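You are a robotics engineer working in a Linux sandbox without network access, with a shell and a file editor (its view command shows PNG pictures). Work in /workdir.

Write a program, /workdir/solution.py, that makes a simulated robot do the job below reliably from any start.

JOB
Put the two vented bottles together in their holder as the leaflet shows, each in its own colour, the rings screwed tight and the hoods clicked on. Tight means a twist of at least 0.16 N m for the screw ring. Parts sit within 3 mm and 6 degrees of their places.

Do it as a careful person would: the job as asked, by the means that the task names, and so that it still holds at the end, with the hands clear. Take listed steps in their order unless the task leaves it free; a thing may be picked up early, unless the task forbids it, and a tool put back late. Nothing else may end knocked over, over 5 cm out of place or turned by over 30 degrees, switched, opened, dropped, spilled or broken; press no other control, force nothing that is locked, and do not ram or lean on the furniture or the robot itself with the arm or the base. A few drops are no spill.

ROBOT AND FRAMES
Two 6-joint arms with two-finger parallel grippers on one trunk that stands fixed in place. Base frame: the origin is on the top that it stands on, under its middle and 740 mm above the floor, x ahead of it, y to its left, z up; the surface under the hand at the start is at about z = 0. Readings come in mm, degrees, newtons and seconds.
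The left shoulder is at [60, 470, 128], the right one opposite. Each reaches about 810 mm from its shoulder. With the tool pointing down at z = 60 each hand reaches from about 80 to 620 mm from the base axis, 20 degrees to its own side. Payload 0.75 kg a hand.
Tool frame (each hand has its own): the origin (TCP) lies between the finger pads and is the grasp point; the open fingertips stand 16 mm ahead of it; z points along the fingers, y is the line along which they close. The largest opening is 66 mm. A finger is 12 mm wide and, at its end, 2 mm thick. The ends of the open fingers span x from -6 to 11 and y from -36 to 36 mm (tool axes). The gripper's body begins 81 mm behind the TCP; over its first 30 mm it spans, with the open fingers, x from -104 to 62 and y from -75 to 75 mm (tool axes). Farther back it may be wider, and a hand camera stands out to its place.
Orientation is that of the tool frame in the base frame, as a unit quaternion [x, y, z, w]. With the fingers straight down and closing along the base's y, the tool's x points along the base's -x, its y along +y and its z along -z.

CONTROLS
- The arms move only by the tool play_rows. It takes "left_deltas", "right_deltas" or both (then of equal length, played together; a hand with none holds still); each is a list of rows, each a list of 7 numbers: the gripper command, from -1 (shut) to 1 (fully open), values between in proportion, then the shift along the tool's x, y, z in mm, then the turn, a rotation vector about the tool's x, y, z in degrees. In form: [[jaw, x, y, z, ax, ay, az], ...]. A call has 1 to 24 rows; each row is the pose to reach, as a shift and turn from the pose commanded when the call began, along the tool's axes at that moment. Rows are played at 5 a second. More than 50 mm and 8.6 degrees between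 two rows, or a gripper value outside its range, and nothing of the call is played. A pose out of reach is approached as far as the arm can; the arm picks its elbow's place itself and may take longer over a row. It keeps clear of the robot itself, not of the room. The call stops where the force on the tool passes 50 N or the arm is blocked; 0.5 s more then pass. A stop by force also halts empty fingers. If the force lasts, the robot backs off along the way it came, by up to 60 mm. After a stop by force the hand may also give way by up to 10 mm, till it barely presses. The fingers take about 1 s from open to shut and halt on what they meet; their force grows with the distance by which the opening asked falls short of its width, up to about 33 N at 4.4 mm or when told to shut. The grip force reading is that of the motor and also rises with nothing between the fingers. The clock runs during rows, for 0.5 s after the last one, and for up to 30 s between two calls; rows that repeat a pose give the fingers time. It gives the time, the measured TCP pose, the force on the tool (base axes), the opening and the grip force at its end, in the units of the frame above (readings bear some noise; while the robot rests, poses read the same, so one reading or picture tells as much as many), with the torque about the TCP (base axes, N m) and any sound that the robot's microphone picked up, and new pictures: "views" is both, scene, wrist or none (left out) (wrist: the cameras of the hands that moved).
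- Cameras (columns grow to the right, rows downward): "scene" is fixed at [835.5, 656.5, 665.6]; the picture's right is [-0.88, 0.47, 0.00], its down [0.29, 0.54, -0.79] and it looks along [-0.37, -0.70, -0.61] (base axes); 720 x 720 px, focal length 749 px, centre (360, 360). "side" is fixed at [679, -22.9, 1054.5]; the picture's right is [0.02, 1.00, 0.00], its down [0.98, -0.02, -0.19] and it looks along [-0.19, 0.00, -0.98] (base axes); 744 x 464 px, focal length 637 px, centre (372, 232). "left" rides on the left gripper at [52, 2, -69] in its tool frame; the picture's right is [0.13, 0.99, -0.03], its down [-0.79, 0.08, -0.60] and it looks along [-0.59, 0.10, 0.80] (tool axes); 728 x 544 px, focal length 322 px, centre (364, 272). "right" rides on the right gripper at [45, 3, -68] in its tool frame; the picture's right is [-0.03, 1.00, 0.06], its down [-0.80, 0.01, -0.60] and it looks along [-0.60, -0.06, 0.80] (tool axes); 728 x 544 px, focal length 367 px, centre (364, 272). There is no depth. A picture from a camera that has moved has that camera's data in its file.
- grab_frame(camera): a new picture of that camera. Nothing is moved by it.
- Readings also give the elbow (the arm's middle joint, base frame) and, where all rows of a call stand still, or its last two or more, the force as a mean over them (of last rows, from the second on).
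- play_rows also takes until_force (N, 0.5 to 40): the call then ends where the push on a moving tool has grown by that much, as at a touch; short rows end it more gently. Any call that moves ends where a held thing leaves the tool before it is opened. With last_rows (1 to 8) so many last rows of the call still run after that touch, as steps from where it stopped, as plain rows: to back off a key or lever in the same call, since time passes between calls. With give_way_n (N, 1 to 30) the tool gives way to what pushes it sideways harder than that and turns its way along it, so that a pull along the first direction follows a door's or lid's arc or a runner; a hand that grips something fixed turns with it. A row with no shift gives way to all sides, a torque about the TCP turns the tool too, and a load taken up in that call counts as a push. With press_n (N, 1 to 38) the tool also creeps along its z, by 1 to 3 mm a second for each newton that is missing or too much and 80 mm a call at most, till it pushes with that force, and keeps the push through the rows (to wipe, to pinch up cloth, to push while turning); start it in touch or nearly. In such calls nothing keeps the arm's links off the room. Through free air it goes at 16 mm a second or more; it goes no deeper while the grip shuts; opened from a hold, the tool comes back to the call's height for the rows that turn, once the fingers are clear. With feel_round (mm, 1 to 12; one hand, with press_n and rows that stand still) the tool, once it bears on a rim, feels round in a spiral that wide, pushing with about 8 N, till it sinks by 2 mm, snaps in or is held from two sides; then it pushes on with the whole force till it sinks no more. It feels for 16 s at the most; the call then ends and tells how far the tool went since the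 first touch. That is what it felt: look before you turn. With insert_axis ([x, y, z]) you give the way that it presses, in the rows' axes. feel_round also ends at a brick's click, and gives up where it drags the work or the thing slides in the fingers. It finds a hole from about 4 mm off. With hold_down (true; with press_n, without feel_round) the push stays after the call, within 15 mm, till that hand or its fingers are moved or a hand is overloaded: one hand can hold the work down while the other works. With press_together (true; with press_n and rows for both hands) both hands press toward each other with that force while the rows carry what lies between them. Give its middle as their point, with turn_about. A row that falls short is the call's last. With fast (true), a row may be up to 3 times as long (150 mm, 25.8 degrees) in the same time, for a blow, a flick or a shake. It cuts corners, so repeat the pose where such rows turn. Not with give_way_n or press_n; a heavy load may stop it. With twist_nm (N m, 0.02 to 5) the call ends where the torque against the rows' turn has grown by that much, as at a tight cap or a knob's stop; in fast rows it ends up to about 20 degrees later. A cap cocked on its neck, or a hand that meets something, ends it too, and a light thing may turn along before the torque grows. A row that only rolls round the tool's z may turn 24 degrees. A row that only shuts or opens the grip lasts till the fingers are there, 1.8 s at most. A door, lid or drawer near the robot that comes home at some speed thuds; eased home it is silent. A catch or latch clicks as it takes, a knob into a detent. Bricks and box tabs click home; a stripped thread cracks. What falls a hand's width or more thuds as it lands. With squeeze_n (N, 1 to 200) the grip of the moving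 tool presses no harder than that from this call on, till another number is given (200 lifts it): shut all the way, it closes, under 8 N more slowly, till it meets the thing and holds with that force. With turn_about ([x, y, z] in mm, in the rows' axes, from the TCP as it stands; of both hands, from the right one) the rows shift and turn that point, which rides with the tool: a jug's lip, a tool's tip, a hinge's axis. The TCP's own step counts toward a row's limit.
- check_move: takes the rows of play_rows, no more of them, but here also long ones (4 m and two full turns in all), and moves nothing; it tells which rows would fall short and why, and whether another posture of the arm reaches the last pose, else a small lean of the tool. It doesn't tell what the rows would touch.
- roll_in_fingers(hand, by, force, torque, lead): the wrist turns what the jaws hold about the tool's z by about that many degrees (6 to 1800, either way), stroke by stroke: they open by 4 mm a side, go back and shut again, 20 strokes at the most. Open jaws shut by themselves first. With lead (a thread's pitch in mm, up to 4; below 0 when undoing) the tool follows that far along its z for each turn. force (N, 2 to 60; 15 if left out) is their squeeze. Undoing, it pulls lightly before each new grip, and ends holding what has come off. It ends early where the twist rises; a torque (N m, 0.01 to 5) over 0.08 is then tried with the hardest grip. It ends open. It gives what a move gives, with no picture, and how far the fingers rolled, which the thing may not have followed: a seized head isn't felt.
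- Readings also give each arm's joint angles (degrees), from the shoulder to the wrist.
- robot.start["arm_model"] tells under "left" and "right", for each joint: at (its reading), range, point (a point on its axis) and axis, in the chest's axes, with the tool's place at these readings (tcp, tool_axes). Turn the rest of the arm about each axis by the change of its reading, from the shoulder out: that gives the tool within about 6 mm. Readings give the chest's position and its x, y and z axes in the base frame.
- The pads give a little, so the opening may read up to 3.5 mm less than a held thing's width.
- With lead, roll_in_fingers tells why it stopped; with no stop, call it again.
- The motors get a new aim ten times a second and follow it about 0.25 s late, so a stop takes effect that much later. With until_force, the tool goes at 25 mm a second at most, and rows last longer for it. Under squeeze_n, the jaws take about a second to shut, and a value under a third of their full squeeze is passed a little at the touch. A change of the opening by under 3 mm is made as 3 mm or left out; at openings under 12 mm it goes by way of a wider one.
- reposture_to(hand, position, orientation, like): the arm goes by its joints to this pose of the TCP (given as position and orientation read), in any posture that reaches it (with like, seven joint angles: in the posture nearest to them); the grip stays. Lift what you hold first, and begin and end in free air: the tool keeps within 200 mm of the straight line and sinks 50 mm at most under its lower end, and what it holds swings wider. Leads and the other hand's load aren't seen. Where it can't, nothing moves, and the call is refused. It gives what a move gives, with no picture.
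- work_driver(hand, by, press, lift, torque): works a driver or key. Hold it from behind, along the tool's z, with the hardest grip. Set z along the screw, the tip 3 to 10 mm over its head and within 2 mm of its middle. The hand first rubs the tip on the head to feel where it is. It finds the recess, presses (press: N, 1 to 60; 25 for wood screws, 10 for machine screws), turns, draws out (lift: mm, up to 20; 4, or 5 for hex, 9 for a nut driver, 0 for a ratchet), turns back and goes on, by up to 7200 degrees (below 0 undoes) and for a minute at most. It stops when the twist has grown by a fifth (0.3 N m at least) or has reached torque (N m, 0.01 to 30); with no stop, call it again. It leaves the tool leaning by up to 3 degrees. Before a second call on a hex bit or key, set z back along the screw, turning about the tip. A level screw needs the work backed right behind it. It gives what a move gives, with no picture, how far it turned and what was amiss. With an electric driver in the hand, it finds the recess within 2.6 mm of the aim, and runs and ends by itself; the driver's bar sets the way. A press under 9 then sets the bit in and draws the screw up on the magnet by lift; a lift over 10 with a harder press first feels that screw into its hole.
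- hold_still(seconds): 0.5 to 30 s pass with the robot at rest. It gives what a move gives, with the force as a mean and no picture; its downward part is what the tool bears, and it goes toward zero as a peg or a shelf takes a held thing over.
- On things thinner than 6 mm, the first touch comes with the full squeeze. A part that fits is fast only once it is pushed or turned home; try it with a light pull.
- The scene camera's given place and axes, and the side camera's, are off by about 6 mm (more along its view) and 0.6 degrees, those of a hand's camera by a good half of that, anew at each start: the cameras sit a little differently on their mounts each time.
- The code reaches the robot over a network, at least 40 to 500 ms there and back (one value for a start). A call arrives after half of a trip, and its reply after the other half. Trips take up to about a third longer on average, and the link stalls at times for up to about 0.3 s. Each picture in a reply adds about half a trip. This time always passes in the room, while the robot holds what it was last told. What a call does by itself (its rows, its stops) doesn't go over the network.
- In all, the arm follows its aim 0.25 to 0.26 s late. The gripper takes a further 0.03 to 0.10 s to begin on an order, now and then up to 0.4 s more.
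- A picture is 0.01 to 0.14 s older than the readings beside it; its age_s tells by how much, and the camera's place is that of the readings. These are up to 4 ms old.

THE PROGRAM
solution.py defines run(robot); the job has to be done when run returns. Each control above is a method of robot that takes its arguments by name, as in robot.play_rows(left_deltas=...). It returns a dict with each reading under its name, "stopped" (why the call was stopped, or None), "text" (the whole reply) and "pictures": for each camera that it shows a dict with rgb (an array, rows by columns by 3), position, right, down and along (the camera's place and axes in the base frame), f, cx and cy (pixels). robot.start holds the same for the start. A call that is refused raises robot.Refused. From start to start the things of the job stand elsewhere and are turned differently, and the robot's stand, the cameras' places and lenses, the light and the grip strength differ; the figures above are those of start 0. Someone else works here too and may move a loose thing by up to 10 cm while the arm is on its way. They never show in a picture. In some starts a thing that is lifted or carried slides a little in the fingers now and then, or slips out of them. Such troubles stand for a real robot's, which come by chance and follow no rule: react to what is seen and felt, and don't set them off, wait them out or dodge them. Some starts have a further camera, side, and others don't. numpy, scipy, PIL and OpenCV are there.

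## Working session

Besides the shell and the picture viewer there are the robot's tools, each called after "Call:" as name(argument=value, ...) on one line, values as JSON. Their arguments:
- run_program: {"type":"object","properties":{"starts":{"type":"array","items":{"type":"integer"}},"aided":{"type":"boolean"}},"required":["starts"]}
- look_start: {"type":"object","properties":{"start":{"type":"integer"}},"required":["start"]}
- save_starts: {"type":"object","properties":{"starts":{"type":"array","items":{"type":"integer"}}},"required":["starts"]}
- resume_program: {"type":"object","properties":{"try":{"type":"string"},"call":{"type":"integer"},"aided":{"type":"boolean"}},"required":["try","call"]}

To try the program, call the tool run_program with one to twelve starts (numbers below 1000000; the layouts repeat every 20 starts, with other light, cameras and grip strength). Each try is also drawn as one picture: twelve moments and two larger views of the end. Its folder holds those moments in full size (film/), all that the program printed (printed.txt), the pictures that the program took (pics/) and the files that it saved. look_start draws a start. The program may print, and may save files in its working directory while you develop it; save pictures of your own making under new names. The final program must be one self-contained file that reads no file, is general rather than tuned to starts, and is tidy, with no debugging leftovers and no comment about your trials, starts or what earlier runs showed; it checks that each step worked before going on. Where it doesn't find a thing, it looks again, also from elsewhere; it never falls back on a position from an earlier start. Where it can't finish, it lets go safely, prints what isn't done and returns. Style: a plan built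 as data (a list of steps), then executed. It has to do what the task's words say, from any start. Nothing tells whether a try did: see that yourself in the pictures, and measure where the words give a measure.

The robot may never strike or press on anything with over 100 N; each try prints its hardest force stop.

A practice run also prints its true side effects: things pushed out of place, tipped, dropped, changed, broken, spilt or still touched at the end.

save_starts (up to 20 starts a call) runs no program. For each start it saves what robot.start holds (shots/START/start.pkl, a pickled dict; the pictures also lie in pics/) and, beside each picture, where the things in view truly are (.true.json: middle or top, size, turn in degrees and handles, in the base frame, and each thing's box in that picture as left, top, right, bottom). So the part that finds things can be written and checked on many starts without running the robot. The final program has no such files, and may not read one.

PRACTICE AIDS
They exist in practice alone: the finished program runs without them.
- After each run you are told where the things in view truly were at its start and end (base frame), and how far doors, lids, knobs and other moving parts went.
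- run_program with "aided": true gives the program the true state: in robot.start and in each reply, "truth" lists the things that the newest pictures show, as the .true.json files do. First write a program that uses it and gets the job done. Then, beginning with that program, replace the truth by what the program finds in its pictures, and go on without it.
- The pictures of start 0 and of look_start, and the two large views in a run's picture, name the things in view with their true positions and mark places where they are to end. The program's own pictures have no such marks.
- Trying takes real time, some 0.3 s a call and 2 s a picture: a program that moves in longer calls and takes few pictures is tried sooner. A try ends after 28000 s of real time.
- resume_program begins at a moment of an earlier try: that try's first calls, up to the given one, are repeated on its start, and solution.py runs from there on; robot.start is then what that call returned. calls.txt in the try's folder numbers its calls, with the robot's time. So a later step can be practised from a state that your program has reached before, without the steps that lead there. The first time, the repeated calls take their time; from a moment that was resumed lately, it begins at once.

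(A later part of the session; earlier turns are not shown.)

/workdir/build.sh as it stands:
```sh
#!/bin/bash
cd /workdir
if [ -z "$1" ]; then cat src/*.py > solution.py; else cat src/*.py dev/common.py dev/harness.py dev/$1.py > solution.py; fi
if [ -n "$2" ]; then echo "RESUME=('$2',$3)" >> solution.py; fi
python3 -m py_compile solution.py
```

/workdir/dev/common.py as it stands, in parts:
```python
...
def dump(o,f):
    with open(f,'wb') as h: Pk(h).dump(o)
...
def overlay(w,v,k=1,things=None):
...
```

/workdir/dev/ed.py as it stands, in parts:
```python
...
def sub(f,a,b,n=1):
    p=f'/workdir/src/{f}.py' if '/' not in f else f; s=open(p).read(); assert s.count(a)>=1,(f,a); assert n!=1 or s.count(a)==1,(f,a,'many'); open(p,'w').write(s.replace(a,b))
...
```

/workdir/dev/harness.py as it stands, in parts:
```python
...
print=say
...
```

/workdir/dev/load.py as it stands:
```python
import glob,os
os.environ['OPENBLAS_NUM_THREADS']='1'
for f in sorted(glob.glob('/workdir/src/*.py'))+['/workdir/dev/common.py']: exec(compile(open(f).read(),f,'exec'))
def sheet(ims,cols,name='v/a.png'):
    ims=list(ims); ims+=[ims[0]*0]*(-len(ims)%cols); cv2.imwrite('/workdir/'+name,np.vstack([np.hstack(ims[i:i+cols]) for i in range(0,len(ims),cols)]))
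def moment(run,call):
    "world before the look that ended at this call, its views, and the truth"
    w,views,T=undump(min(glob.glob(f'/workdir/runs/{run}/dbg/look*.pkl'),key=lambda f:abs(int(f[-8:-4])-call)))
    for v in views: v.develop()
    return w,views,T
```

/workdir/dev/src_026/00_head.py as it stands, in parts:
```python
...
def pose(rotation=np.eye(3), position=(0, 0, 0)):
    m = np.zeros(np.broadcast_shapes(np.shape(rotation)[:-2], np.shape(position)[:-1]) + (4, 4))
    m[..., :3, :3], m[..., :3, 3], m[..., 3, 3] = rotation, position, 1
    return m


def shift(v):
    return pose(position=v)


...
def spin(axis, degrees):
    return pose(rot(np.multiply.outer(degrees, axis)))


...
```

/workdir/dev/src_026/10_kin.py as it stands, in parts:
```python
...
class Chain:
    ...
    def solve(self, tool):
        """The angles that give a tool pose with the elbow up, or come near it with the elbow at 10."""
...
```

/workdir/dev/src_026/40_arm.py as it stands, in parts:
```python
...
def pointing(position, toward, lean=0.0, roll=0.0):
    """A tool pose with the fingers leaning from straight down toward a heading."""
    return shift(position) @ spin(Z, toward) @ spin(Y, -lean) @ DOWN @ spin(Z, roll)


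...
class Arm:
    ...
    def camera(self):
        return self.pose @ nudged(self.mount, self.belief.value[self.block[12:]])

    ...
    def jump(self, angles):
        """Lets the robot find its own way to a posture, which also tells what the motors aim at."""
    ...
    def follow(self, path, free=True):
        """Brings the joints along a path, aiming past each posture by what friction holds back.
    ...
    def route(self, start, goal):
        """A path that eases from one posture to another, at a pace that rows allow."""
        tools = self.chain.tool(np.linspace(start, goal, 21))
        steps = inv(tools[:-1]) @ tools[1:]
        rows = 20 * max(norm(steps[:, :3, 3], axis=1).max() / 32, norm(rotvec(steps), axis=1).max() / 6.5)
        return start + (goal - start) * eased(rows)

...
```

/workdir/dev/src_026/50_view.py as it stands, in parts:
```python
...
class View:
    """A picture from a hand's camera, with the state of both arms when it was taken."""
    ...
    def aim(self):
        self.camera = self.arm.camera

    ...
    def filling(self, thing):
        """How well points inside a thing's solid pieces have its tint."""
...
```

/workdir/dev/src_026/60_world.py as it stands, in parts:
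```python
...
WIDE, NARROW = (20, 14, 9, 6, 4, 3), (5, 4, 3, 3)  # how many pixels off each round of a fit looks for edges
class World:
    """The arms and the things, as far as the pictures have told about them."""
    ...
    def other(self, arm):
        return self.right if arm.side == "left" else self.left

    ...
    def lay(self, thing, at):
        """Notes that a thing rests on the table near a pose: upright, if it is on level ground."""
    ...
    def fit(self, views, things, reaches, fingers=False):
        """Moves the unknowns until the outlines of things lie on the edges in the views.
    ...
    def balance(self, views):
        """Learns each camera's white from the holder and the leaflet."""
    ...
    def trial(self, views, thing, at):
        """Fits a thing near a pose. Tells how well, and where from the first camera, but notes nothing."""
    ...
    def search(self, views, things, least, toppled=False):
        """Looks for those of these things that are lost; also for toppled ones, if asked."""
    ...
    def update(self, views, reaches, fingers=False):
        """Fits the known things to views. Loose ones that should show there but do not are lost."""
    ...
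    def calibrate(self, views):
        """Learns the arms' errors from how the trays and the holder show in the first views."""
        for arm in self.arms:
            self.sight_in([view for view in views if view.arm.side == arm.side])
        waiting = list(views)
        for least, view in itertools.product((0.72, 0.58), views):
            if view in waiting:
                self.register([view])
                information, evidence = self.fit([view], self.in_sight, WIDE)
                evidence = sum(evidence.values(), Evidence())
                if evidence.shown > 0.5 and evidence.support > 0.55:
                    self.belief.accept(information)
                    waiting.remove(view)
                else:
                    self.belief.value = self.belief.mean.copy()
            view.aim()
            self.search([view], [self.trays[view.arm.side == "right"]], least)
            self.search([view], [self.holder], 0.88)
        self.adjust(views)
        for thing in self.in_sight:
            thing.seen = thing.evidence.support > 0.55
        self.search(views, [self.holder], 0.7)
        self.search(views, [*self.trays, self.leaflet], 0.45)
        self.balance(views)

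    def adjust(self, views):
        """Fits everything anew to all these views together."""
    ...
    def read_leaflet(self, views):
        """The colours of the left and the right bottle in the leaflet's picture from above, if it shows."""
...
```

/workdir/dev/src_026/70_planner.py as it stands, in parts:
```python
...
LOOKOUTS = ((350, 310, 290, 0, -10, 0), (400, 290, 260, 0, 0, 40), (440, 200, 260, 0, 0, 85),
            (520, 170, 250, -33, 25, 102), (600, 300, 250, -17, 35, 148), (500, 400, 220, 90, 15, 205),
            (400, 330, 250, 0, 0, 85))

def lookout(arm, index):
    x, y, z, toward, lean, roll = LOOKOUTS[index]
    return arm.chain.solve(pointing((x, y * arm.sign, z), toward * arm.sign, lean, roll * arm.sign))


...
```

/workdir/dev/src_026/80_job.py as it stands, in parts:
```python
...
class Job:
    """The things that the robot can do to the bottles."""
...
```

View /workdir/v/a.png

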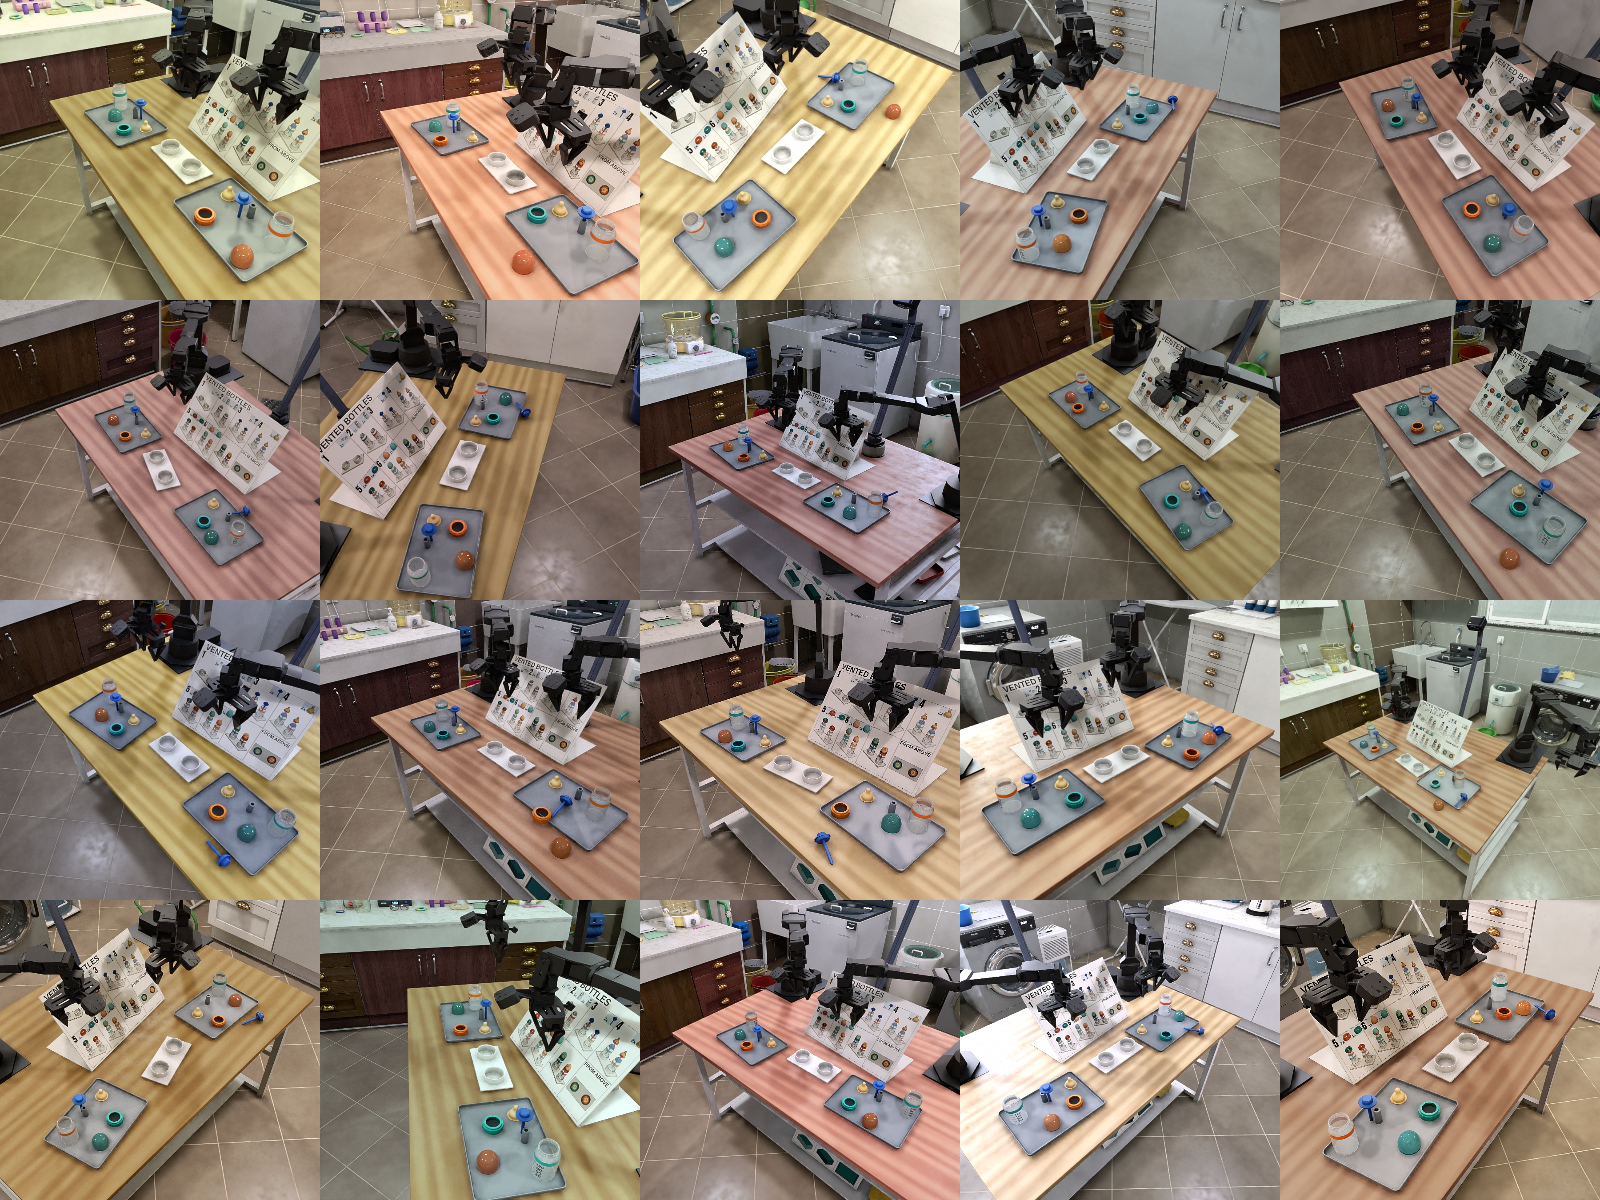

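```bash
cd /workdir/dev && cat common.py | head -60 && cat > leaf1.py <<'EOF'
import sys
from load import *
run=sys.argv[1]
w,views,T=moment(run,30)
t=next(t for t in T if t['name']=='leaflet')
for v in views: v.aim()
w.update(views,(8,*NARROW),fingers=True)
at=shift((*t['centre'][:2],w.table.height))@spin(Z,t['yaw'])
print(t,w.trial(views,w.leaflet,at)[0])
w.lay(w.leaflet,at); w.fit(views,[w.leaflet],NARROW); print(w.leaflet.pose[:3,3])
ims=[]
for v in views:
    e=w.fit([v],[w.leaflet],(3,))[1][w.leaflet]; w.fit(views,[w.leaflet],(3,)); print('%.2f/%.2f'%(e.shown,e.support),np.mean(v.filling(w.leaflet)).round(2) if len(v.filling(w.leaflet)) else '',end=' | ')
    if e.shown>0: ims.append(overlay(w,v,.7))
sheet(ims,3)
EOF
python3 leaf1.py 025_start61
```

```text
import time,pickle,os,re,traceback,warnings,glob,sys
warnings.simplefilter('ignore',DeprecationWarning)
np.set_printoptions(precision=1,suppress=True,linewidth=220,floatmode='fixed')
NAME={'vented bottle':'bottle','vent tube':'vent','latex teat':'teat','screw ring':'ring','bottle hood':'hood','twin bottle holder':'holder','bottle parts tray':'tray','leaflet':'leaflet'}
class Pk(pickle.Pickler):
    def persistent_id(s,o):
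        if type(o).__name__=='Spy': return 'robot'
        if isinstance(o,type) and globals().get(o.__name__) is o: return o.__name__
        if isinstance(o,Shape): return o.name.upper()
def dump(o,f):
    with open(f,'wb') as h: Pk(h).dump(o)
def undump(f,robot=None):
    u=pickle.Unpickler(open(f,'rb'))
    class U(pickle.Unpickler):
        def persistent_load(s,p): return robot if p=='robot' else globals()[p]
    return U(open(f,'rb')).load()
def overlay(w,v,k=1,things=None):
    v.aim(); im=cv2.resize(np.ascontiguousarray(v.rgb.clip(0,255).astype(np.uint8)[...,::-1]),None,fx=k,fy=k,interpolation=cv2.INTER_CUBIC if k>1 else cv2.INTER_AREA)
    S=[s for t in w.in_sight for s in v.silhouettes(t,t.pose)]; free=v.free()
    cs,_=cv2.findContours(cv2.resize(free.astype(np.uint8),None,fx=k,fy=k),cv2.RETR_LIST,cv2.CHAIN_APPROX_SIMPLE); cv2.drawContours(im,cs,-1,(255,0,255),1)
    for o in [o for t in things or w.in_sight for o,_ in v.outlines(t,t.pose,S).values()]+[v.fingertips()]:
        if len(o.points)<2: continue
        m,q=v.measure(o,3)
        for p,a,b in zip(v.project(o.points)[0],m,q):
            if v.shows(p,free) or o.tint=="dark": cv2.circle(im,((p+.5)*k-.5).round().astype(int).tolist(),0 if k<.7 else 1,(0,255,0) if abs(a)<1.5 and b>.5 else (0,0,255),-1)
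    return im
def v3(v): return ','.join('%.1f'%x for x in v)
def true_of(T,x):
    c=[t for t in T if NAME.get(t['name'])==x.shape.name]
    return min(c,key=lambda t:norm(t['centre']-x.middle)) if c else None
{'name': 'leaflet', 'centre': [164.0, 1.0, 125.0], 'size': [420.0, 193.0, 265.0], 'yaw': 95.0, 'tilt': 0, 'foot_top_z': [-7.0, 258.0]} 0.28155999552004035
[164.3  -5.4   0.7]
0.21/1.00  | 0.00/0.00 0.93 | 0.22/0.77 0.98 | 0.00/0.00 0.87 | 0.00/0.00  | 0.00/0.00 0.91 | 0.00/0.00  | 0.18/0.25 1.0 | 0.22/0.83 0.35 | 0.20/0.69 0.92 | 0.00/0.00 0.95 | 0.00/0.00  | 0.17/0.03 0.7 | 0.00/0.00  | 
```

View /workdir/v/a.png

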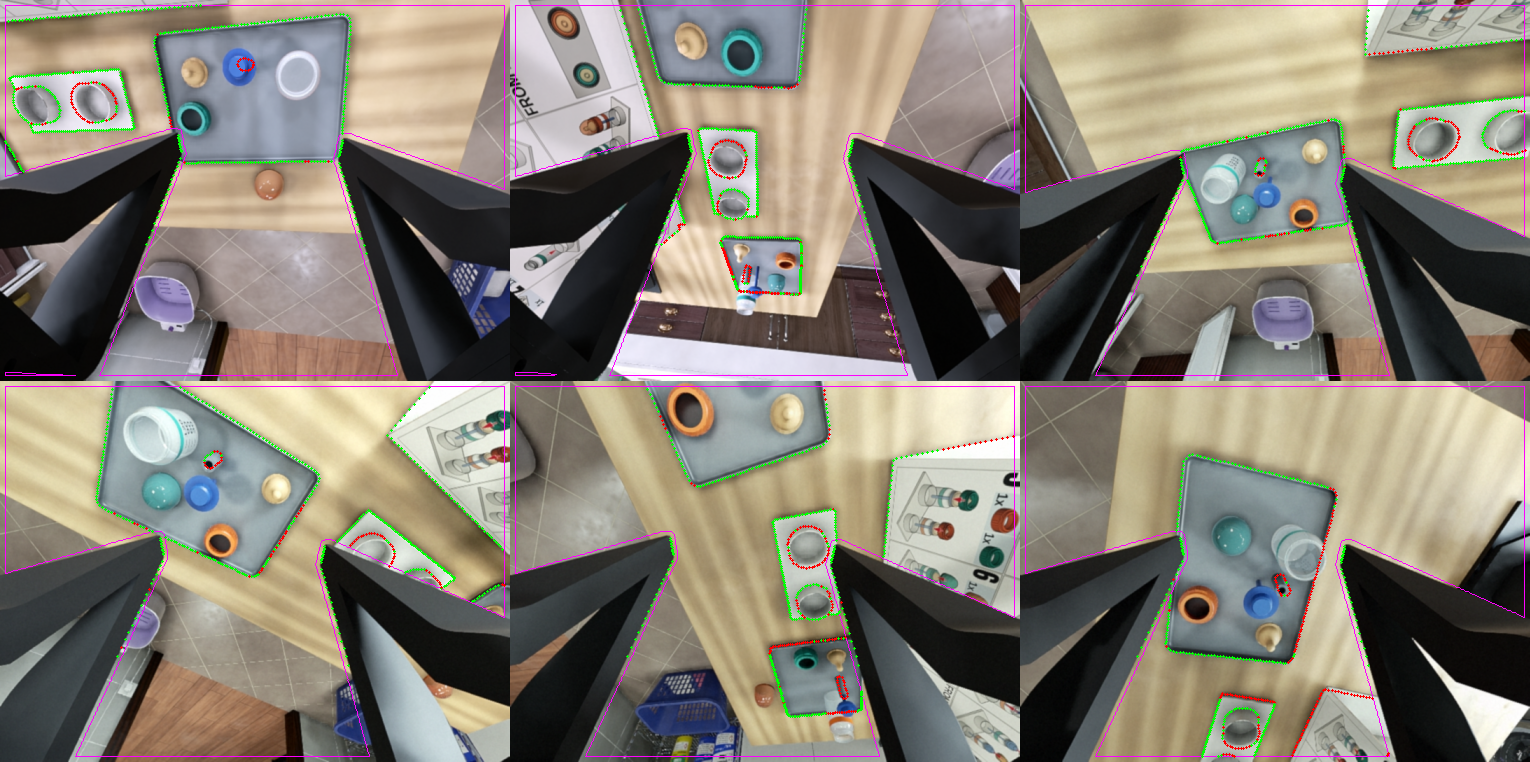

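```bash
cd /workdir/dev && cat > leaf2.py <<'EOF'
from load import *
w,views,T=moment('025_start61',30)
for L in [*LOOKOUTS,(420,300,260,0,0,145),(420,300,260,0,0,175),(430,290,270,0,0,180),(380,300,290,0,-28,0)]:
    x,y,z,toward,lean,roll=L; print(L,w.left.chain.solve(pointing((x,y,z),toward,lean,roll)).round())
EOF
python3 leaf2.py; cat ed.py; df -h /workdir | tail -1; du -sh ../runs
```

```text
(350, 310, 290, 0, -10, 0) [-26.0 -77.0  66.0  -5.0 111.0 -28.0]
(400, 290, 260, 0, 0, 40) [-28.0 -73.0  66.0   0.0  97.0  12.0]
(440, 200, 260, 0, 0, 85) [-35.0 -54.0  38.0   0.0 106.0  50.0]
(520, 170, 250, -33, 25, 102) [-33.0 -57.0  47.0   0.0  74.0 102.0]
(600, 300, 250, -17, 35, 148) [-18.0 -60.0  56.0   0.0  59.0 147.0]
(500, 400, 220, 90, 15, 205) [-15.0 -59.0  55.0  15.0  98.0 101.0]
(400, 330, 250, 0, 0, 85) [-22.0 -77.0  73.0   0.0  94.0  63.0]
(420, 300, 260, 0, 0, 145) [-25.0 -71.0  62.0   0.0  98.0 120.0]
(420, 300, 260, 0, 0, 175) [-25.0 -71.0  62.0   0.0  98.0 150.0]
(430, 290, 270, 0, 0, 180) [-26.0 -67.0  56.0   0.0 101.0 154.0]
(380, 300, 290, 0, -28, 0) [-22.0 -59.0  44.0 -13.0 130.0 -29.0]
import re
def sub(f,a,b,n=1):
    p=f'/workdir/src/{f}.py' if '/' not in f else f; s=open(p).read(); assert s.count(a)>=1,(f,a); assert n!=1 or s.count(a)==1,(f,a,'many'); open(p,'w').write(s.replace(a,b))
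def func(f,name,new):
    "replace a whole def (method or function) by new text"
    p=f'/workdir/src/{f}.py' if '/' not in f else f; s=open(p).read(); ms=list(re.finditer(r'^( *)def %s\(.*?(?=\n\n+(?: {0,4}(?:def |class |@|# ---)|[A-Z_]+.* = )|\n*\Z)'%name,s,re.S|re.M)); assert len(ms)==1,(f,name,len(ms)); m=ms[0]
    open(p,'w').write(s[:m.start()]+new.strip('\n')+s[m.end():] if new.strip() else s[:m.start()].rstrip('\n')+s[m.end():])
/dev/vda        252G   22G   60G  27% /
20G	../runs
```

```bash
cd /workdir && python3 - <<'EOF'
import sys; sys.path.insert(0,'dev')
from ed import *
sub('70_planner',"            (400, 330, 250, 0, 0, 85))","            (430, 290, 270, 0, 0, 165), (400, 330, 250, 0, 0, 85))")
EOF
cat > dev/e14.py <<'EOF'
def experiment(robot):
    job=Job(robot); world=job.world; views=[]
    for arm in world.arms: arm.jump(lookout(arm,0))
    T=[]
    for arm,index in itertools.product(world.arms,range(len(LOOKOUTS))):
        arm.follow(arm.route(arm.angles,lookout(arm,index))); views.append(View(arm,world.other(arm))); T+=SPY.last
    for v in views: v.rgb=v.tints=v.fringes=None
    dump((world,views,T),'dbg/look0001.pkl')
EOF
./build.sh e14; rm -rf runs/01[0-9]_start*/dbg
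```

```text
(no output)
```

Call:
run_program(starts=[28,61,62,67,68,79,70,65], aided=true)

```text
start 28: the program ran to its end; ended at 74 s after 34 calls; force stops 0; side effects: none; picture: runs/027_start28/film.png
truly, at the start (base frame, mm): twin bottle holder middle [414.0, -69.0, 9.0], turned 85.0 degrees; vented bottle middle [488.0, 313.0, 44.0], turned -27.0 degrees; vent tube middle [387.0, -346.0, 38.0], turned -93.0 degrees; latex teat middle [376.0, -273.0, 17.0], turned 85.0 degrees; vented bottle middle [364.0, -413.0, 44.0], turned -108.0 degrees; vent tube middle [437.0, 270.0, 10.0], turned -14.0 degrees; latex teat middle [443.0, 192.0, 17.0], turned -156.0 degrees; screw ring middle [523.0, 198.0, 8.0], turned -165.0 degrees; bottle hood middle [580.0, 288.0, 17.0], turned -41.0 degrees; screw ring middle [458.0, -335.0, 8.0], turned 135.0 degrees; bottle hood middle [438.0, -404.0, 17.0], turned -167.0 degrees; bottle parts tray middle [410.0, -355.0, 17.0], turned 85.0 degrees; leaflet middle [193.0, -27.0, 127.0], turned 84.0 degrees
truly, at the end (base frame, mm): twin bottle holder middle [414.0, -69.0, 9.0], turned 85.0 degrees; vented bottle middle [488.0, 313.0, 44.0], turned -27.0 degrees; vent tube middle [387.0, -346.0, 38.0], turned -93.0 degrees; latex teat middle [376.0, -273.0, 17.0], turned 85.0 degrees; vented bottle middle [364.0, -413.0, 44.0], turned -108.0 degrees; vent tube middle [437.0, 270.0, 10.0], turned -14.0 degrees; latex teat middle [443.0, 192.0, 17.0], turned -156.0 degrees; screw ring middle [523.0, 198.0, 8.0], turned -165.0 degrees; bottle hood middle [580.0, 288.0, 17.0], turned -41.0 degrees; screw ring middle [458.0, -335.0, 8.0], turned 135.0 degrees; bottle hood middle [438.0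, -404.0, 17.0], turned -167.0 degrees; bottle parts tray middle [410.0, -355.0, 17.0], turned 85.0 degrees; bottle parts tray middle [499.0, 230.0, 17.0], turned 75.0 degrees; leaflet middle [193.0, -27.0, 127.0], turned 84.0 degrees

start 61: the program ran to its end; ended at 56 s after 34 calls; force stops 0; side effects: none; picture: runs/027_start61/film.png
truly, at the start (base frame, mm): twin bottle holder middle [381.0, -38.0, 8.0], turned 97.0 degrees; vented bottle middle [442.0, -393.0, 43.0], turned -134.0 degrees; vent tube middle [459.0, -328.0, 36.0], turned 153.0 degrees; latex teat middle [412.0, -257.0, 15.0], turned -153.0 degrees; vented bottle middle [317.0, 317.0, 43.0], turned -48.0 degrees; vent tube middle [312.0, 249.0, 36.0], turned -132.0 degrees; latex teat middle [323.0, 171.0, 15.0], turned 97.0 degrees; screw ring middle [387.0, 169.0, 6.0], turned -142.0 degrees; bottle hood middle [516.0, -373.0, 15.0], turned 155.0 degrees; screw ring middle [522.0, -269.0, 6.0], turned 117.0 degrees; bottle hood middle [484.0, 293.0, 12.0], turned -17.0 degrees; leaflet middle [164.0, 1.0, 125.0], turned 95.0 degrees; bottle parts tray middle [355.0, 255.0, 16.0], turned 97.0 degrees; bottle parts tray middle [478.0, -331.0, 16.0], turned 103.0 degrees
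truly, at the end (base frame, mm): twin bottle holder middle [381.0, -38.0, 8.0], turned 97.0 degrees; vented bottle middle [442.0, -393.0, 43.0], turned -134.0 degrees; vent tube middle [459.0, -328.0, 36.0], turned 153.0 degrees; latex teat middle [412.0, -257.0, 15.0], turned -153.0 degrees; vented bottle middle [317.0, 317.0, 43.0], turned -48.0 degrees; vent tube middle [312.0, 249.0, 36.0], turned -132.0 degrees; latex teat middle [323.0, 171.0, 15.0], turned 97.0 degrees; screw ring middle [387.0, 169.0, 6.0], turned -142.0 degrees; bottle hood middle [516.0, -373.0, 15.0], turned 155.0 degrees; screw ring middle [522.0, -269.0, 6.0], turned 117.0 degrees; bottle hood middle [484.0, 293.0, 12.0], turned -17.0 degrees; bottle parts tray middle [478.0, -331.0, 16.0], turned 103.0 degrees; bottle parts tray middle [355.0, 255.0, 16.0], turned 97.0 degrees; leaflet middle [164.0, 1.0, 125.0], turned 95.0 degrees

start 62: the program ran to its end; ended at 68 s after 34 calls; force stops 0; side effects: none; picture: runs/027_start62/film.png
truly, at the start (base frame, mm): twin bottle holder middle [428.0, -8.0, 6.0], turned 84.0 degrees; vented bottle middle [464.0, 340.0, 41.0], turned -122.0 degrees; vent tube middle [419.0, -291.0, 34.0], turned 93.0 degrees; latex teat middle [409.0, -233.0, 13.0], turned 60.0 degrees; vented bottle middle [372.0, -369.0, 41.0], turned -149.0 degrees; vent tube middle [374.0, 299.0, 5.0], turned 97.0 degrees; latex teat middle [427.0, 199.0, 13.0], turned 84.0 degrees; screw ring middle [493.0, 214.0, 4.0], turned -101.0 degrees; bottle hood middle [454.0, -372.0, 13.0], turned -13.0 degrees; screw ring middle [487.0, -261.0, 4.0], turned 119.0 degrees; bottle hood middle [626.0, 265.0, 9.0], turned -147.0 degrees;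 leaflet middle [200.0, -31.0, 123.0], turned 94.0 degrees; bottle parts tray middle [449.0, -320.0, 14.0], turned 77.0 degrees; bottle parts tray middle [477.0, 273.0, 14.0], turned 84.0 degrees
truly, at the end (base frame, mm): twin bottle holder middle [428.0, -8.0, 6.0], turned 84.0 degrees; vented bottle middle [464.0, 340.0, 41.0], turned -122.0 degrees; vent tube middle [419.0, -291.0, 34.0], turned 93.0 degrees; latex teat middle [409.0, -233.0, 13.0], turned 60.0 degrees; vented bottle middle [372.0, -369.0, 41.0], turned -149.0 degrees; vent tube middle [374.0, 299.0, 5.0], turned 97.0 degrees; latex teat middle [427.0, 199.0, 13.0], turned 84.0 degrees; screw ring middle [493.0, 214.0, 4.0], turned -101.0 degrees; bottle hood middle [454.0, -372.0, 13.0], turned -13.0 degrees; screw ring middle [487.0, -261.0, 4.0], turned 119.0 degrees; bottle hood middle [626.0, 265.0, 9.0], turned -147.0 degrees; bottle parts tray middle [449.0, -320.0, 14.0], turned 77.0 degrees; bottle parts tray middle [477.0, 273.0, 14.0], turned 84.0 degrees; leaflet middle [200.0, -31.0, 123.0], turned 94.0 degrees

start 67: the program ran to its end; ended at 58 s after 34 calls; force stops 0; side effects: none; picture: runs/027_start67/film.png
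truly, at the start (base frame, mm): twin bottle holder middle [405.0, -65.0, 11.0], turned 92.0 degrees; vented bottle middle [384.0, -455.0, 46.0], turned 161.0 degrees; vent tube middle [430.0, -355.0, 40.0], turned -129.0 degrees; latex teat middle [408.0, -279.0, 18.0], turned 113.0 degrees; vented bottle middle [369.0, 313.0, 46.0], turned -130.0 degrees; vent tube middle [201.0, 295.0, 8.0], turned 52.0 degrees; latex teat middle [374.0, 138.0, 18.0], turned 92.0 degrees; screw ring middle [446.0, 161.0, 9.0], turned -169.0 degrees; bottle hood middle [442.0, 264.0, 18.0], turned 38.0 degrees; screw ring middle [482.0, -318.0, 9.0], turned 101.0 degrees; bottle hood middle [478.0, -445.0, 18.0], turned -124.0 degrees; bottle parts tray middle [414.0, 221.0, 19.0], turned 92.0 degrees; leaflet middle [184.0, -120.0, 128.0], turned 90.0 degrees; bottle parts tray middle [455.0, -376.0, 19.0], turned 85.0 degrees
truly, at the end (base frame, mm): twin bottle holder middle [405.0, -65.0, 11.0], turned 92.0 degrees; vented bottle middle [384.0, -455.0, 46.0], turned 161.0 degrees; vent tube middle [430.0, -355.0, 40.0], turned -129.0 degrees; latex teat middle [408.0, -279.0, 18.0], turned 113.0 degrees; vented bottle middle [369.0, 313.0, 46.0], turned -130.0 degrees; vent tube middle [201.0, 295.0, 8.0], turned 52.0 degrees; latex teat middle [374.0, 138.0, 18.0], turned 92.0 degrees; screw ring middle [446.0, 161.0, 9.0], turned -169.0 degrees; bottle hood middle [442.0, 264.0, 18.0], turned 38.0 degrees; screw ring middle [482.0, -318.0, 9.0], turned 101.0 degrees; bottle hood middle [478.0, -445.0, 18.0], turned -124.0 degrees; bottle parts tray middle [455.0, -376.0, 19.0], turned 85.0 degrees; bottle parts tray middle [414.0, 221.0, 19.0], turned 92.0 degrees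; leaflet middle [184.0, -120.0, 128.0], turned 90.0 degrees

start 68: the program ran to its end; ended at 64 s after 34 calls; force stops 0; side effects: none; picture: runs/027_start68/film.png
truly, at the start (base frame, mm): twin bottle holder middle [414.0, -69.0, 9.0], turned 85.0 degrees; vented bottle middle [488.0, 313.0, 44.0], turned -27.0 degrees; vent tube middle [387.0, -346.0, 38.0], turned -93.0 degrees; latex teat middle [376.0, -273.0, 17.0], turned 85.0 degrees; vented bottle middle [364.0, -413.0, 44.0], turned -108.0 degrees; vent tube middle [437.0, 269.0, 10.0], turned -18.0 degrees; latex teat middle [443.0, 192.0, 17.0], turned -156.0 degrees; screw ring middle [523.0, 198.0, 8.0], turned -165.0 degrees; bottle hood middle [580.0, 288.0, 17.0], turned -41.0 degrees; screw ring middle [458.0, -335.0, 8.0], turned 135.0 degrees; bottle hood middle [438.0, -404.0, 17.0], turned -167.0 degrees; leaflet middle [193.0, -27.0, 127.0], turned 84.0 degrees; bottle parts tray middle [410.0, -355.0, 17.0], turned 85.0 degrees; bottle parts tray middle [499.0, 230.0, 17.0], turned 75.0 degrees
truly, at the end (base frame, mm): twin bottle holder middle [414.0, -69.0, 9.0], turned 85.0 degrees; vented bottle middle [488.0, 313.0, 44.0], turned -27.0 degrees; vent tube middle [387.0, -346.0, 38.0], turned -93.0 degrees; latex teat middle [376.0, -273.0, 17.0], turned 85.0 degrees; vented bottle middle [364.0, -413.0, 44.0], turned -108.0 degrees; vent tube middle [437.0, 269.0, 10.0], turned -18.0 degrees; latex teat middle [443.0, 192.0, 17.0], turned -156.0 degrees; screw ring middle [523.0, 198.0, 8.0], turned -165.0 degrees; bottle hood middle [580.0, 288.0, 17.0], turned -41.0 degrees; screw ring middle [458.0, -335.0, 8.0], turned 135.0 degrees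; bottle hood middle [438.0, -404.0, 17.0], turned -167.0 degrees; bottle parts tray middle [410.0, -355.0, 17.0], turned 85.0 degrees; bottle parts tray middle [499.0, 230.0, 17.0], turned 75.0 degrees; leaflet middle [193.0, -27.0, 127.0], turned 84.0 degrees

start 79: the program ran to its end; ended at 57 s after 34 calls; force stops 0; side effects: none; picture: runs/027_start79/film.png
truly, at the start (base frame, mm): twin bottle holder middle [437.0, -59.0, 9.0], turned 91.0 degrees; vented bottle middle [375.0, 298.0, 47.0], turned -152.0 degrees; vent tube middle [407.0, -383.0, 40.0], turned -115.0 degrees; latex teat middle [412.0, -290.0, 17.0], turned -3.0 degrees; vented bottle middle [414.0, -472.0, 47.0], turned -52.0 degrees; vent tube middle [549.0, 293.0, 12.0], turned 64.0 degrees; latex teat middle [386.0, 134.0, 17.0], turned 91.0 degrees; screw ring middle [506.0, -284.0, 7.0], turned 90.0 degrees; bottle hood middle [528.0, -388.0, 17.0], turned 114.0 degrees; screw ring middle [446.0, 208.0, 7.0], turned 96.0 degrees; bottle hood middle [487.0, 268.0, 17.0], turned -109.0 degrees; leaflet middle [192.0, -106.0, 125.0], turned 88.0 degrees; bottle parts tray middle [429.0, 221.0, 18.0], turned 91.0 degrees; bottle parts tray middle [468.0, -369.0, 18.0], turned 97.0 degrees
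truly, at the end (base frame, mm): twin bottle holder middle [437.0, -59.0, 9.0], turned 91.0 degrees; vented bottle middle [375.0, 298.0, 47.0], turned -152.0 degrees; vent tube middle [407.0, -383.0, 40.0], turned -115.0 degrees; latex teat middle [412.0, -290.0, 17.0], turned -3.0 degrees; vented bottle middle [414.0, -472.0, 47.0], turned -52.0 degrees; vent tube middle [549.0, 293.0, 12.0], turned 64.0 degrees; latex teat middle [386.0, 134.0, 17.0], turned 91.0 degrees; screw ring middle [506.0, -284.0, 7.0], turned 90.0 degrees; bottle hood middle [528.0, -388.0, 17.0], turned 114.0 degrees; screw ring middle [446.0, 208.0, 7.0], turned 96.0 degrees; bottle hood middle [487.0, 268.0, 17.0], turned -109.0 degrees; bottle parts tray middle [468.0, -369.0, 18.0], turned 97.0 degrees; bottle parts tray middle [429.0, 221.0, 18.0], turned 91.0 degrees; leaflet middle [192.0, -106.0, 125.0], turned 88.0 degrees

start 70: the program ran to its end; ended at 73 s after 34 calls; force stops 0; side effects: none; picture: runs/027_start70/film.png
truly, at the start (base frame, mm): twin bottle holder middle [444.0, -7.0, 9.0], turned 93.0 degrees; vented bottle middle [385.0, 364.0, 46.0], turned -100.0 degrees; vent tube middle [490.0, -315.0, 39.0], turned 72.0 degrees; latex teat middle [473.0, -231.0, 17.0], turned -144.0 degrees; vented bottle middle [478.0, -381.0, 46.0], turned -124.0 degrees; vent tube middle [569.0, 324.0, 7.0], turned -176.0 degrees; latex teat middle [409.0, 194.0, 17.0], turned 93.0 degrees; screw ring middle [548.0, -225.0, 8.0], turned 140.0 degrees; bottle hood middle [465.0, 326.0, 17.0], turned -172.0 degrees; screw ring middle [486.0, 230.0, 8.0], turned 168.0 degrees; bottle hood middle [556.0, -317.0, 17.0], turned -152.0 degrees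; leaflet middle [216.0, 17.0, 126.0], turned 100.0 degrees; bottle parts tray middle [449.0, 279.0, 18.0], turned 93.0 degrees
truly, at the end (base frame, mm): twin bottle holder middle [444.0, -7.0, 9.0], turned 93.0 degrees; vented bottle middle [385.0, 364.0, 46.0], turned -100.0 degrees; vent tube middle [490.0, -315.0, 39.0], turned 72.0 degrees; latex teat middle [473.0, -231.0, 17.0], turned -144.0 degrees; vented bottle middle [478.0, -381.0, 46.0], turned -124.0 degrees; vent tube middle [569.0, 324.0, 7.0], turned -176.0 degrees; latex teat middle [409.0, 194.0, 17.0], turned 93.0 degrees; screw ring middle [548.0, -225.0, 8.0], turned 140.0 degrees; bottle hood middle [465.0, 326.0, 17.0], turned -172.0 degrees; screw ring middle [486.0, 230.0, 8.0], turned 168.0 degrees; bottle hood middle [556.0, -317.0, 17.0], turned -152.0 degrees; bottle parts tray middle [449.0, 279.0, 18.0], turned 93.0 degrees; bottle parts tray middle [526.0, -292.0, 18.0], turned 103.0 degrees; leaflet middle [216.0, 17.0, 126.0], turned 100.0 degrees

start 65: the program ran to its end; ended at 63 s after 34 calls; force stops 0; side effects: none; picture: runs/027_start65/film.png
truly, at the start (base frame, mm): twin bottle holder middle [530.0, -80.0, 13.0], turned -108.0 degrees; vented bottle middle [432.0, -452.0, 49.0], turned -117.0 degrees; vent tube middle [452.0, -376.0, 43.0], turned -16.0 degrees; latex teat middle [468.0, -276.0, 21.0], turned -21.0 degrees; vented bottle middle [514.0, 326.0, 49.0], turned 118.0 degrees; vent tube middle [436.0, 252.0, 15.0], turned -121.0 degrees; latex teat middle [477.0, 168.0, 21.0], turned 87.0 degrees; screw ring middle [558.0, 213.0, 12.0], turned -29.0 degrees; bottle hood middle [578.0, 279.0, 21.0], turned 109.0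 degrees; screw ring middle [547.0, -308.0, 12.0], turned -91.0 degrees; bottle hood middle [534.0, -422.0, 21.0], turned 109.0 degrees; leaflet middle [264.0, -14.0, 131.0], turned 92.0 degrees; bottle parts tray middle [524.0, 247.0, 21.0], turned 87.0 degrees; bottle parts tray middle [503.0, -361.0, 21.0], turned 85.0 degrees
truly, at the end (base frame, mm): twin bottle holder middle [530.0, -80.0, 13.0], turned -108.0 degrees; vented bottle middle [432.0, -452.0, 49.0], turned -117.0 degrees; vent tube middle [452.0, -376.0, 43.0], turned -16.0 degrees; latex teat middle [468.0, -276.0, 21.0], turned -21.0 degrees; vented bottle middle [514.0, 326.0, 49.0], turned 118.0 degrees; vent tube middle [436.0, 252.0, 15.0], turned -121.0 degrees; latex teat middle [477.0, 168.0, 21.0], turned 87.0 degrees; screw ring middle [558.0, 213.0, 12.0], turned -29.0 degrees; bottle hood middle [578.0, 279.0, 21.0], turned 109.0 degrees; screw ring middle [547.0, -308.0, 12.0], turned -91.0 degrees; bottle hood middle [534.0, -422.0, 21.0], turned 109.0 degrees; bottle parts tray middle [503.0, -361.0, 21.0], turned 85.0 degrees; bottle parts tray middle [524.0, 247.0, 21.0], turned 87.0 degrees; leaflet middle [264.0, -14.0, 131.0], turned 92.0 degrees
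```

```bash
cd /workdir/dev && cat > leaf3.py <<'EOF'
import sys
from load import *
for run in sys.argv[1:]:
    w,views,T=moment(run,1); t0=time.time(); t=next(t for t in T if t['name']=='leaflet'); M=[]; old=World.trial
    def trial(s,vs,x,at):
        r=old(s,vs,x,at)
        if x is s.leaflet: M.append('%.2f%s'%(r[0],((vs[0].camera@r[1])[:2,3]-t['centre'][:2]).round().astype(int)))
        return r
    World.trial=trial; w.calibrate(views); World.trial=old
    print(run,'%.0fs'%(time.time()-t0),*M,'->',w.leaflet.seen and ((w.leaflet.pose[:2,3]-t['centre'][:2]).round(),w.read_leaflet(views)),[x.seen for x in w.things[:3]],flush=True)
sheet([overlay(w,views[i],.7) for i in (2,6,7,10,14,15)],3)
EOF
(python3 leaf3.py 027_start28 027_start62 027_start67 027_start65 & python3 leaf3.py 027_start68 027_start79 027_start70 027_start61; wait)
```

```text
027_start28 23s 0.70[ 3 -4] 0.70[ 3 -4] 0.61[ 2 -4] 0.49[ -3 -57] -> (array([ 3.0, -4.0]), ['orange', 'teal']) [np.True_, np.True_, np.True_]
027_start68 28s 0.54[ 1 -3] 0.53[ 1 -3] 0.10[-12   0] 0.07[-19   2] -> (array([ 1.0, -3.0]), ['orange', 'teal']) [np.True_, np.True_, np.True_]
027_start62 28s 0.10[-3 -7] 0.08[285 390] 0.10[-3 -8] 0.00[-134 -145] -> False [np.True_, np.True_, np.True_]
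027_start79 24s 0.72[ 1 -1] 0.72[ 1 -1] 0.20[-9  0] 0.50[ 3 25] -> (array([ 2.0, -2.0]), ['orange', 'teal']) [np.True_, np.True_, np.True_]
027_start67 26s 0.81[-8 -1] 0.76[-8 -1] 0.81[-8 -1] 0.46[-8 50] -> (array([-7.0, -1.0]), ['orange', 'teal']) [np.True_, np.True_, np.True_]
027_start70 27s 0.64[-7  3] 0.65[-7  3] 0.13[-18   0] 0.25[-20  75] -> (array([-6.0, -0.0]), ['orange', 'teal']) [np.True_, np.True_, np.True_]
027_start65 25s 0.83[4 5] 0.85[4 5] 0.23[-8  4] 0.17[-10   0] -> (array([6.0, 3.0]), ['orange', 'teal']) [np.True_, np.True_, np.True_]
027_start61 36s 0.52[ 0 -7] 0.53[ 0 -7] 0.50[ 0 -7] 0.42[  6 -92] -> (array([ 0.0, -8.0]), ['orange', 'teal']) [np.True_, np.True_, np.True_]
```

View /workdir/v/a.png

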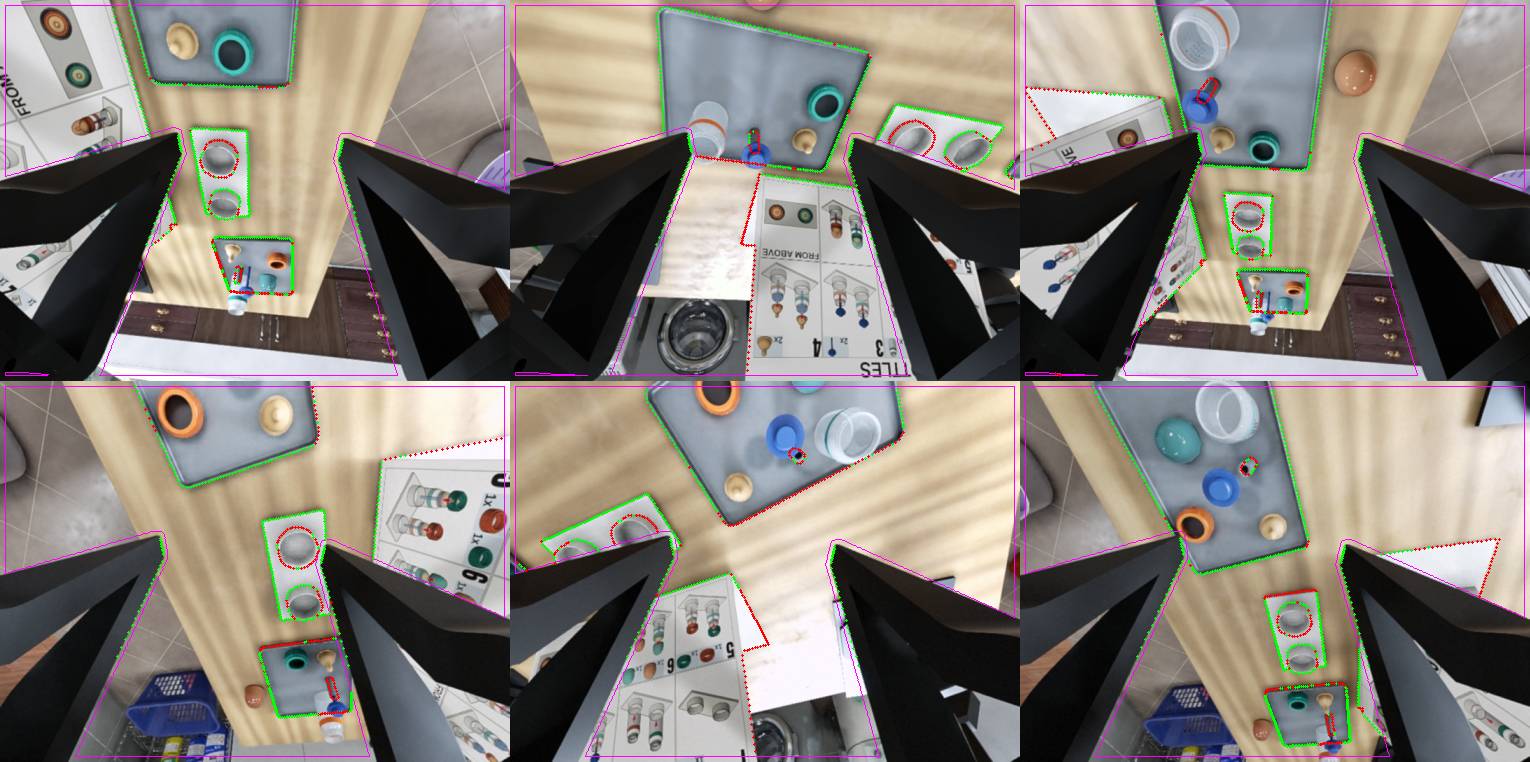

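```bash
cd /workdir/dev && python3 - <<'EOF'
from ed import *
sub('60_world',"""        self.search(views, [*self.trays, self.leaflet], 0.45)
        self.balance(views)""","""        self.balance(views)
        self.search(views, [*self.trays, self.leaflet], 0.4)
        self.balance(views)""")
EOF
sed -i 's/\[x.seen for x in w.things\[:3\]\]/w.left.white.round(2).tolist(),w.right.white.round(2).tolist()/; s/w.left.white.round(2).tolist(),w.right.white.round(2).tolist()/(100*w.left.white).round(),(100*w.right.white).round()/' leaf3.py
(python3 leaf3.py 027_start28 027_start67 027_start65 027_start61 & python3 leaf3.py 027_start68 027_start79 027_start70 ; wait;  python3 leaf3.py 027_start62)
```

```text
027_start28 25s 0.70[ 3 -4] 0.69[ 3 -4] 0.61[ 2 -4] 0.49[ -3 -56] -> (array([ 3.0, -4.0]), ['orange', 'teal']) [102.0 102.0  97.0] [101.0 101.0  98.0]
027_start68 32s 0.87[1 0] 0.86[1 0] 0.23[-7  0] 0.38[ -12 -134] -> (array([ 2.0, -2.0]), ['orange', 'teal']) [108.0 104.0  86.0] [103.0 103.0  94.0]
027_start67 27s 0.84[-8 -1] 0.78[-8 -1] 0.84[-8 -1] 0.47[-7 50] -> (array([-7.0, -1.0]), ['orange', 'teal']) [105.0 102.0  93.0] [106.0 101.0  93.0]
027_start79 27s 0.73[ 2 -1] 0.72[ 2 -1] 0.20[-8  0] 0.51[ 3 24] -> (array([ 2.0, -2.0]), ['orange', 'teal']) [109.0  97.0  94.0] [105.0  98.0  97.0]
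027_start65 26s 0.83[4 5] 0.85[4 5] 0.23[-8  4] 0.17[-10   0] -> (array([6.0, 3.0]), ['orange', 'teal']) [ 99.0 103.0  97.0] [100.0 103.0  97.0]
027_start70 28s 0.70[-7  2] 0.72[-7  3] 0.40[-22  86] 0.41[-18  63] -> (array([-6.0, -0.0]), ['orange', 'teal']) [108.0 100.0  91.0] [102.0 104.0  94.0]
027_start61 37s 0.67[ 0 -7] 0.69[ 0 -7] 0.50[ 0 -7] 0.42[  6 -92] -> (array([ 0.0, -8.0]), ['orange', 'teal']) [101.0  98.0 101.0] [101.0 102.0  97.0]
027_start62 29s 0.62[-2  7] 0.78[-1 -5] 0.68[-2 -5] 0.45[  3 -64] -> (array([-1.0, -7.0]), ['orange', 'teal']) [111.0 102.0  85.0] [105.0 106.0  88.0]
```

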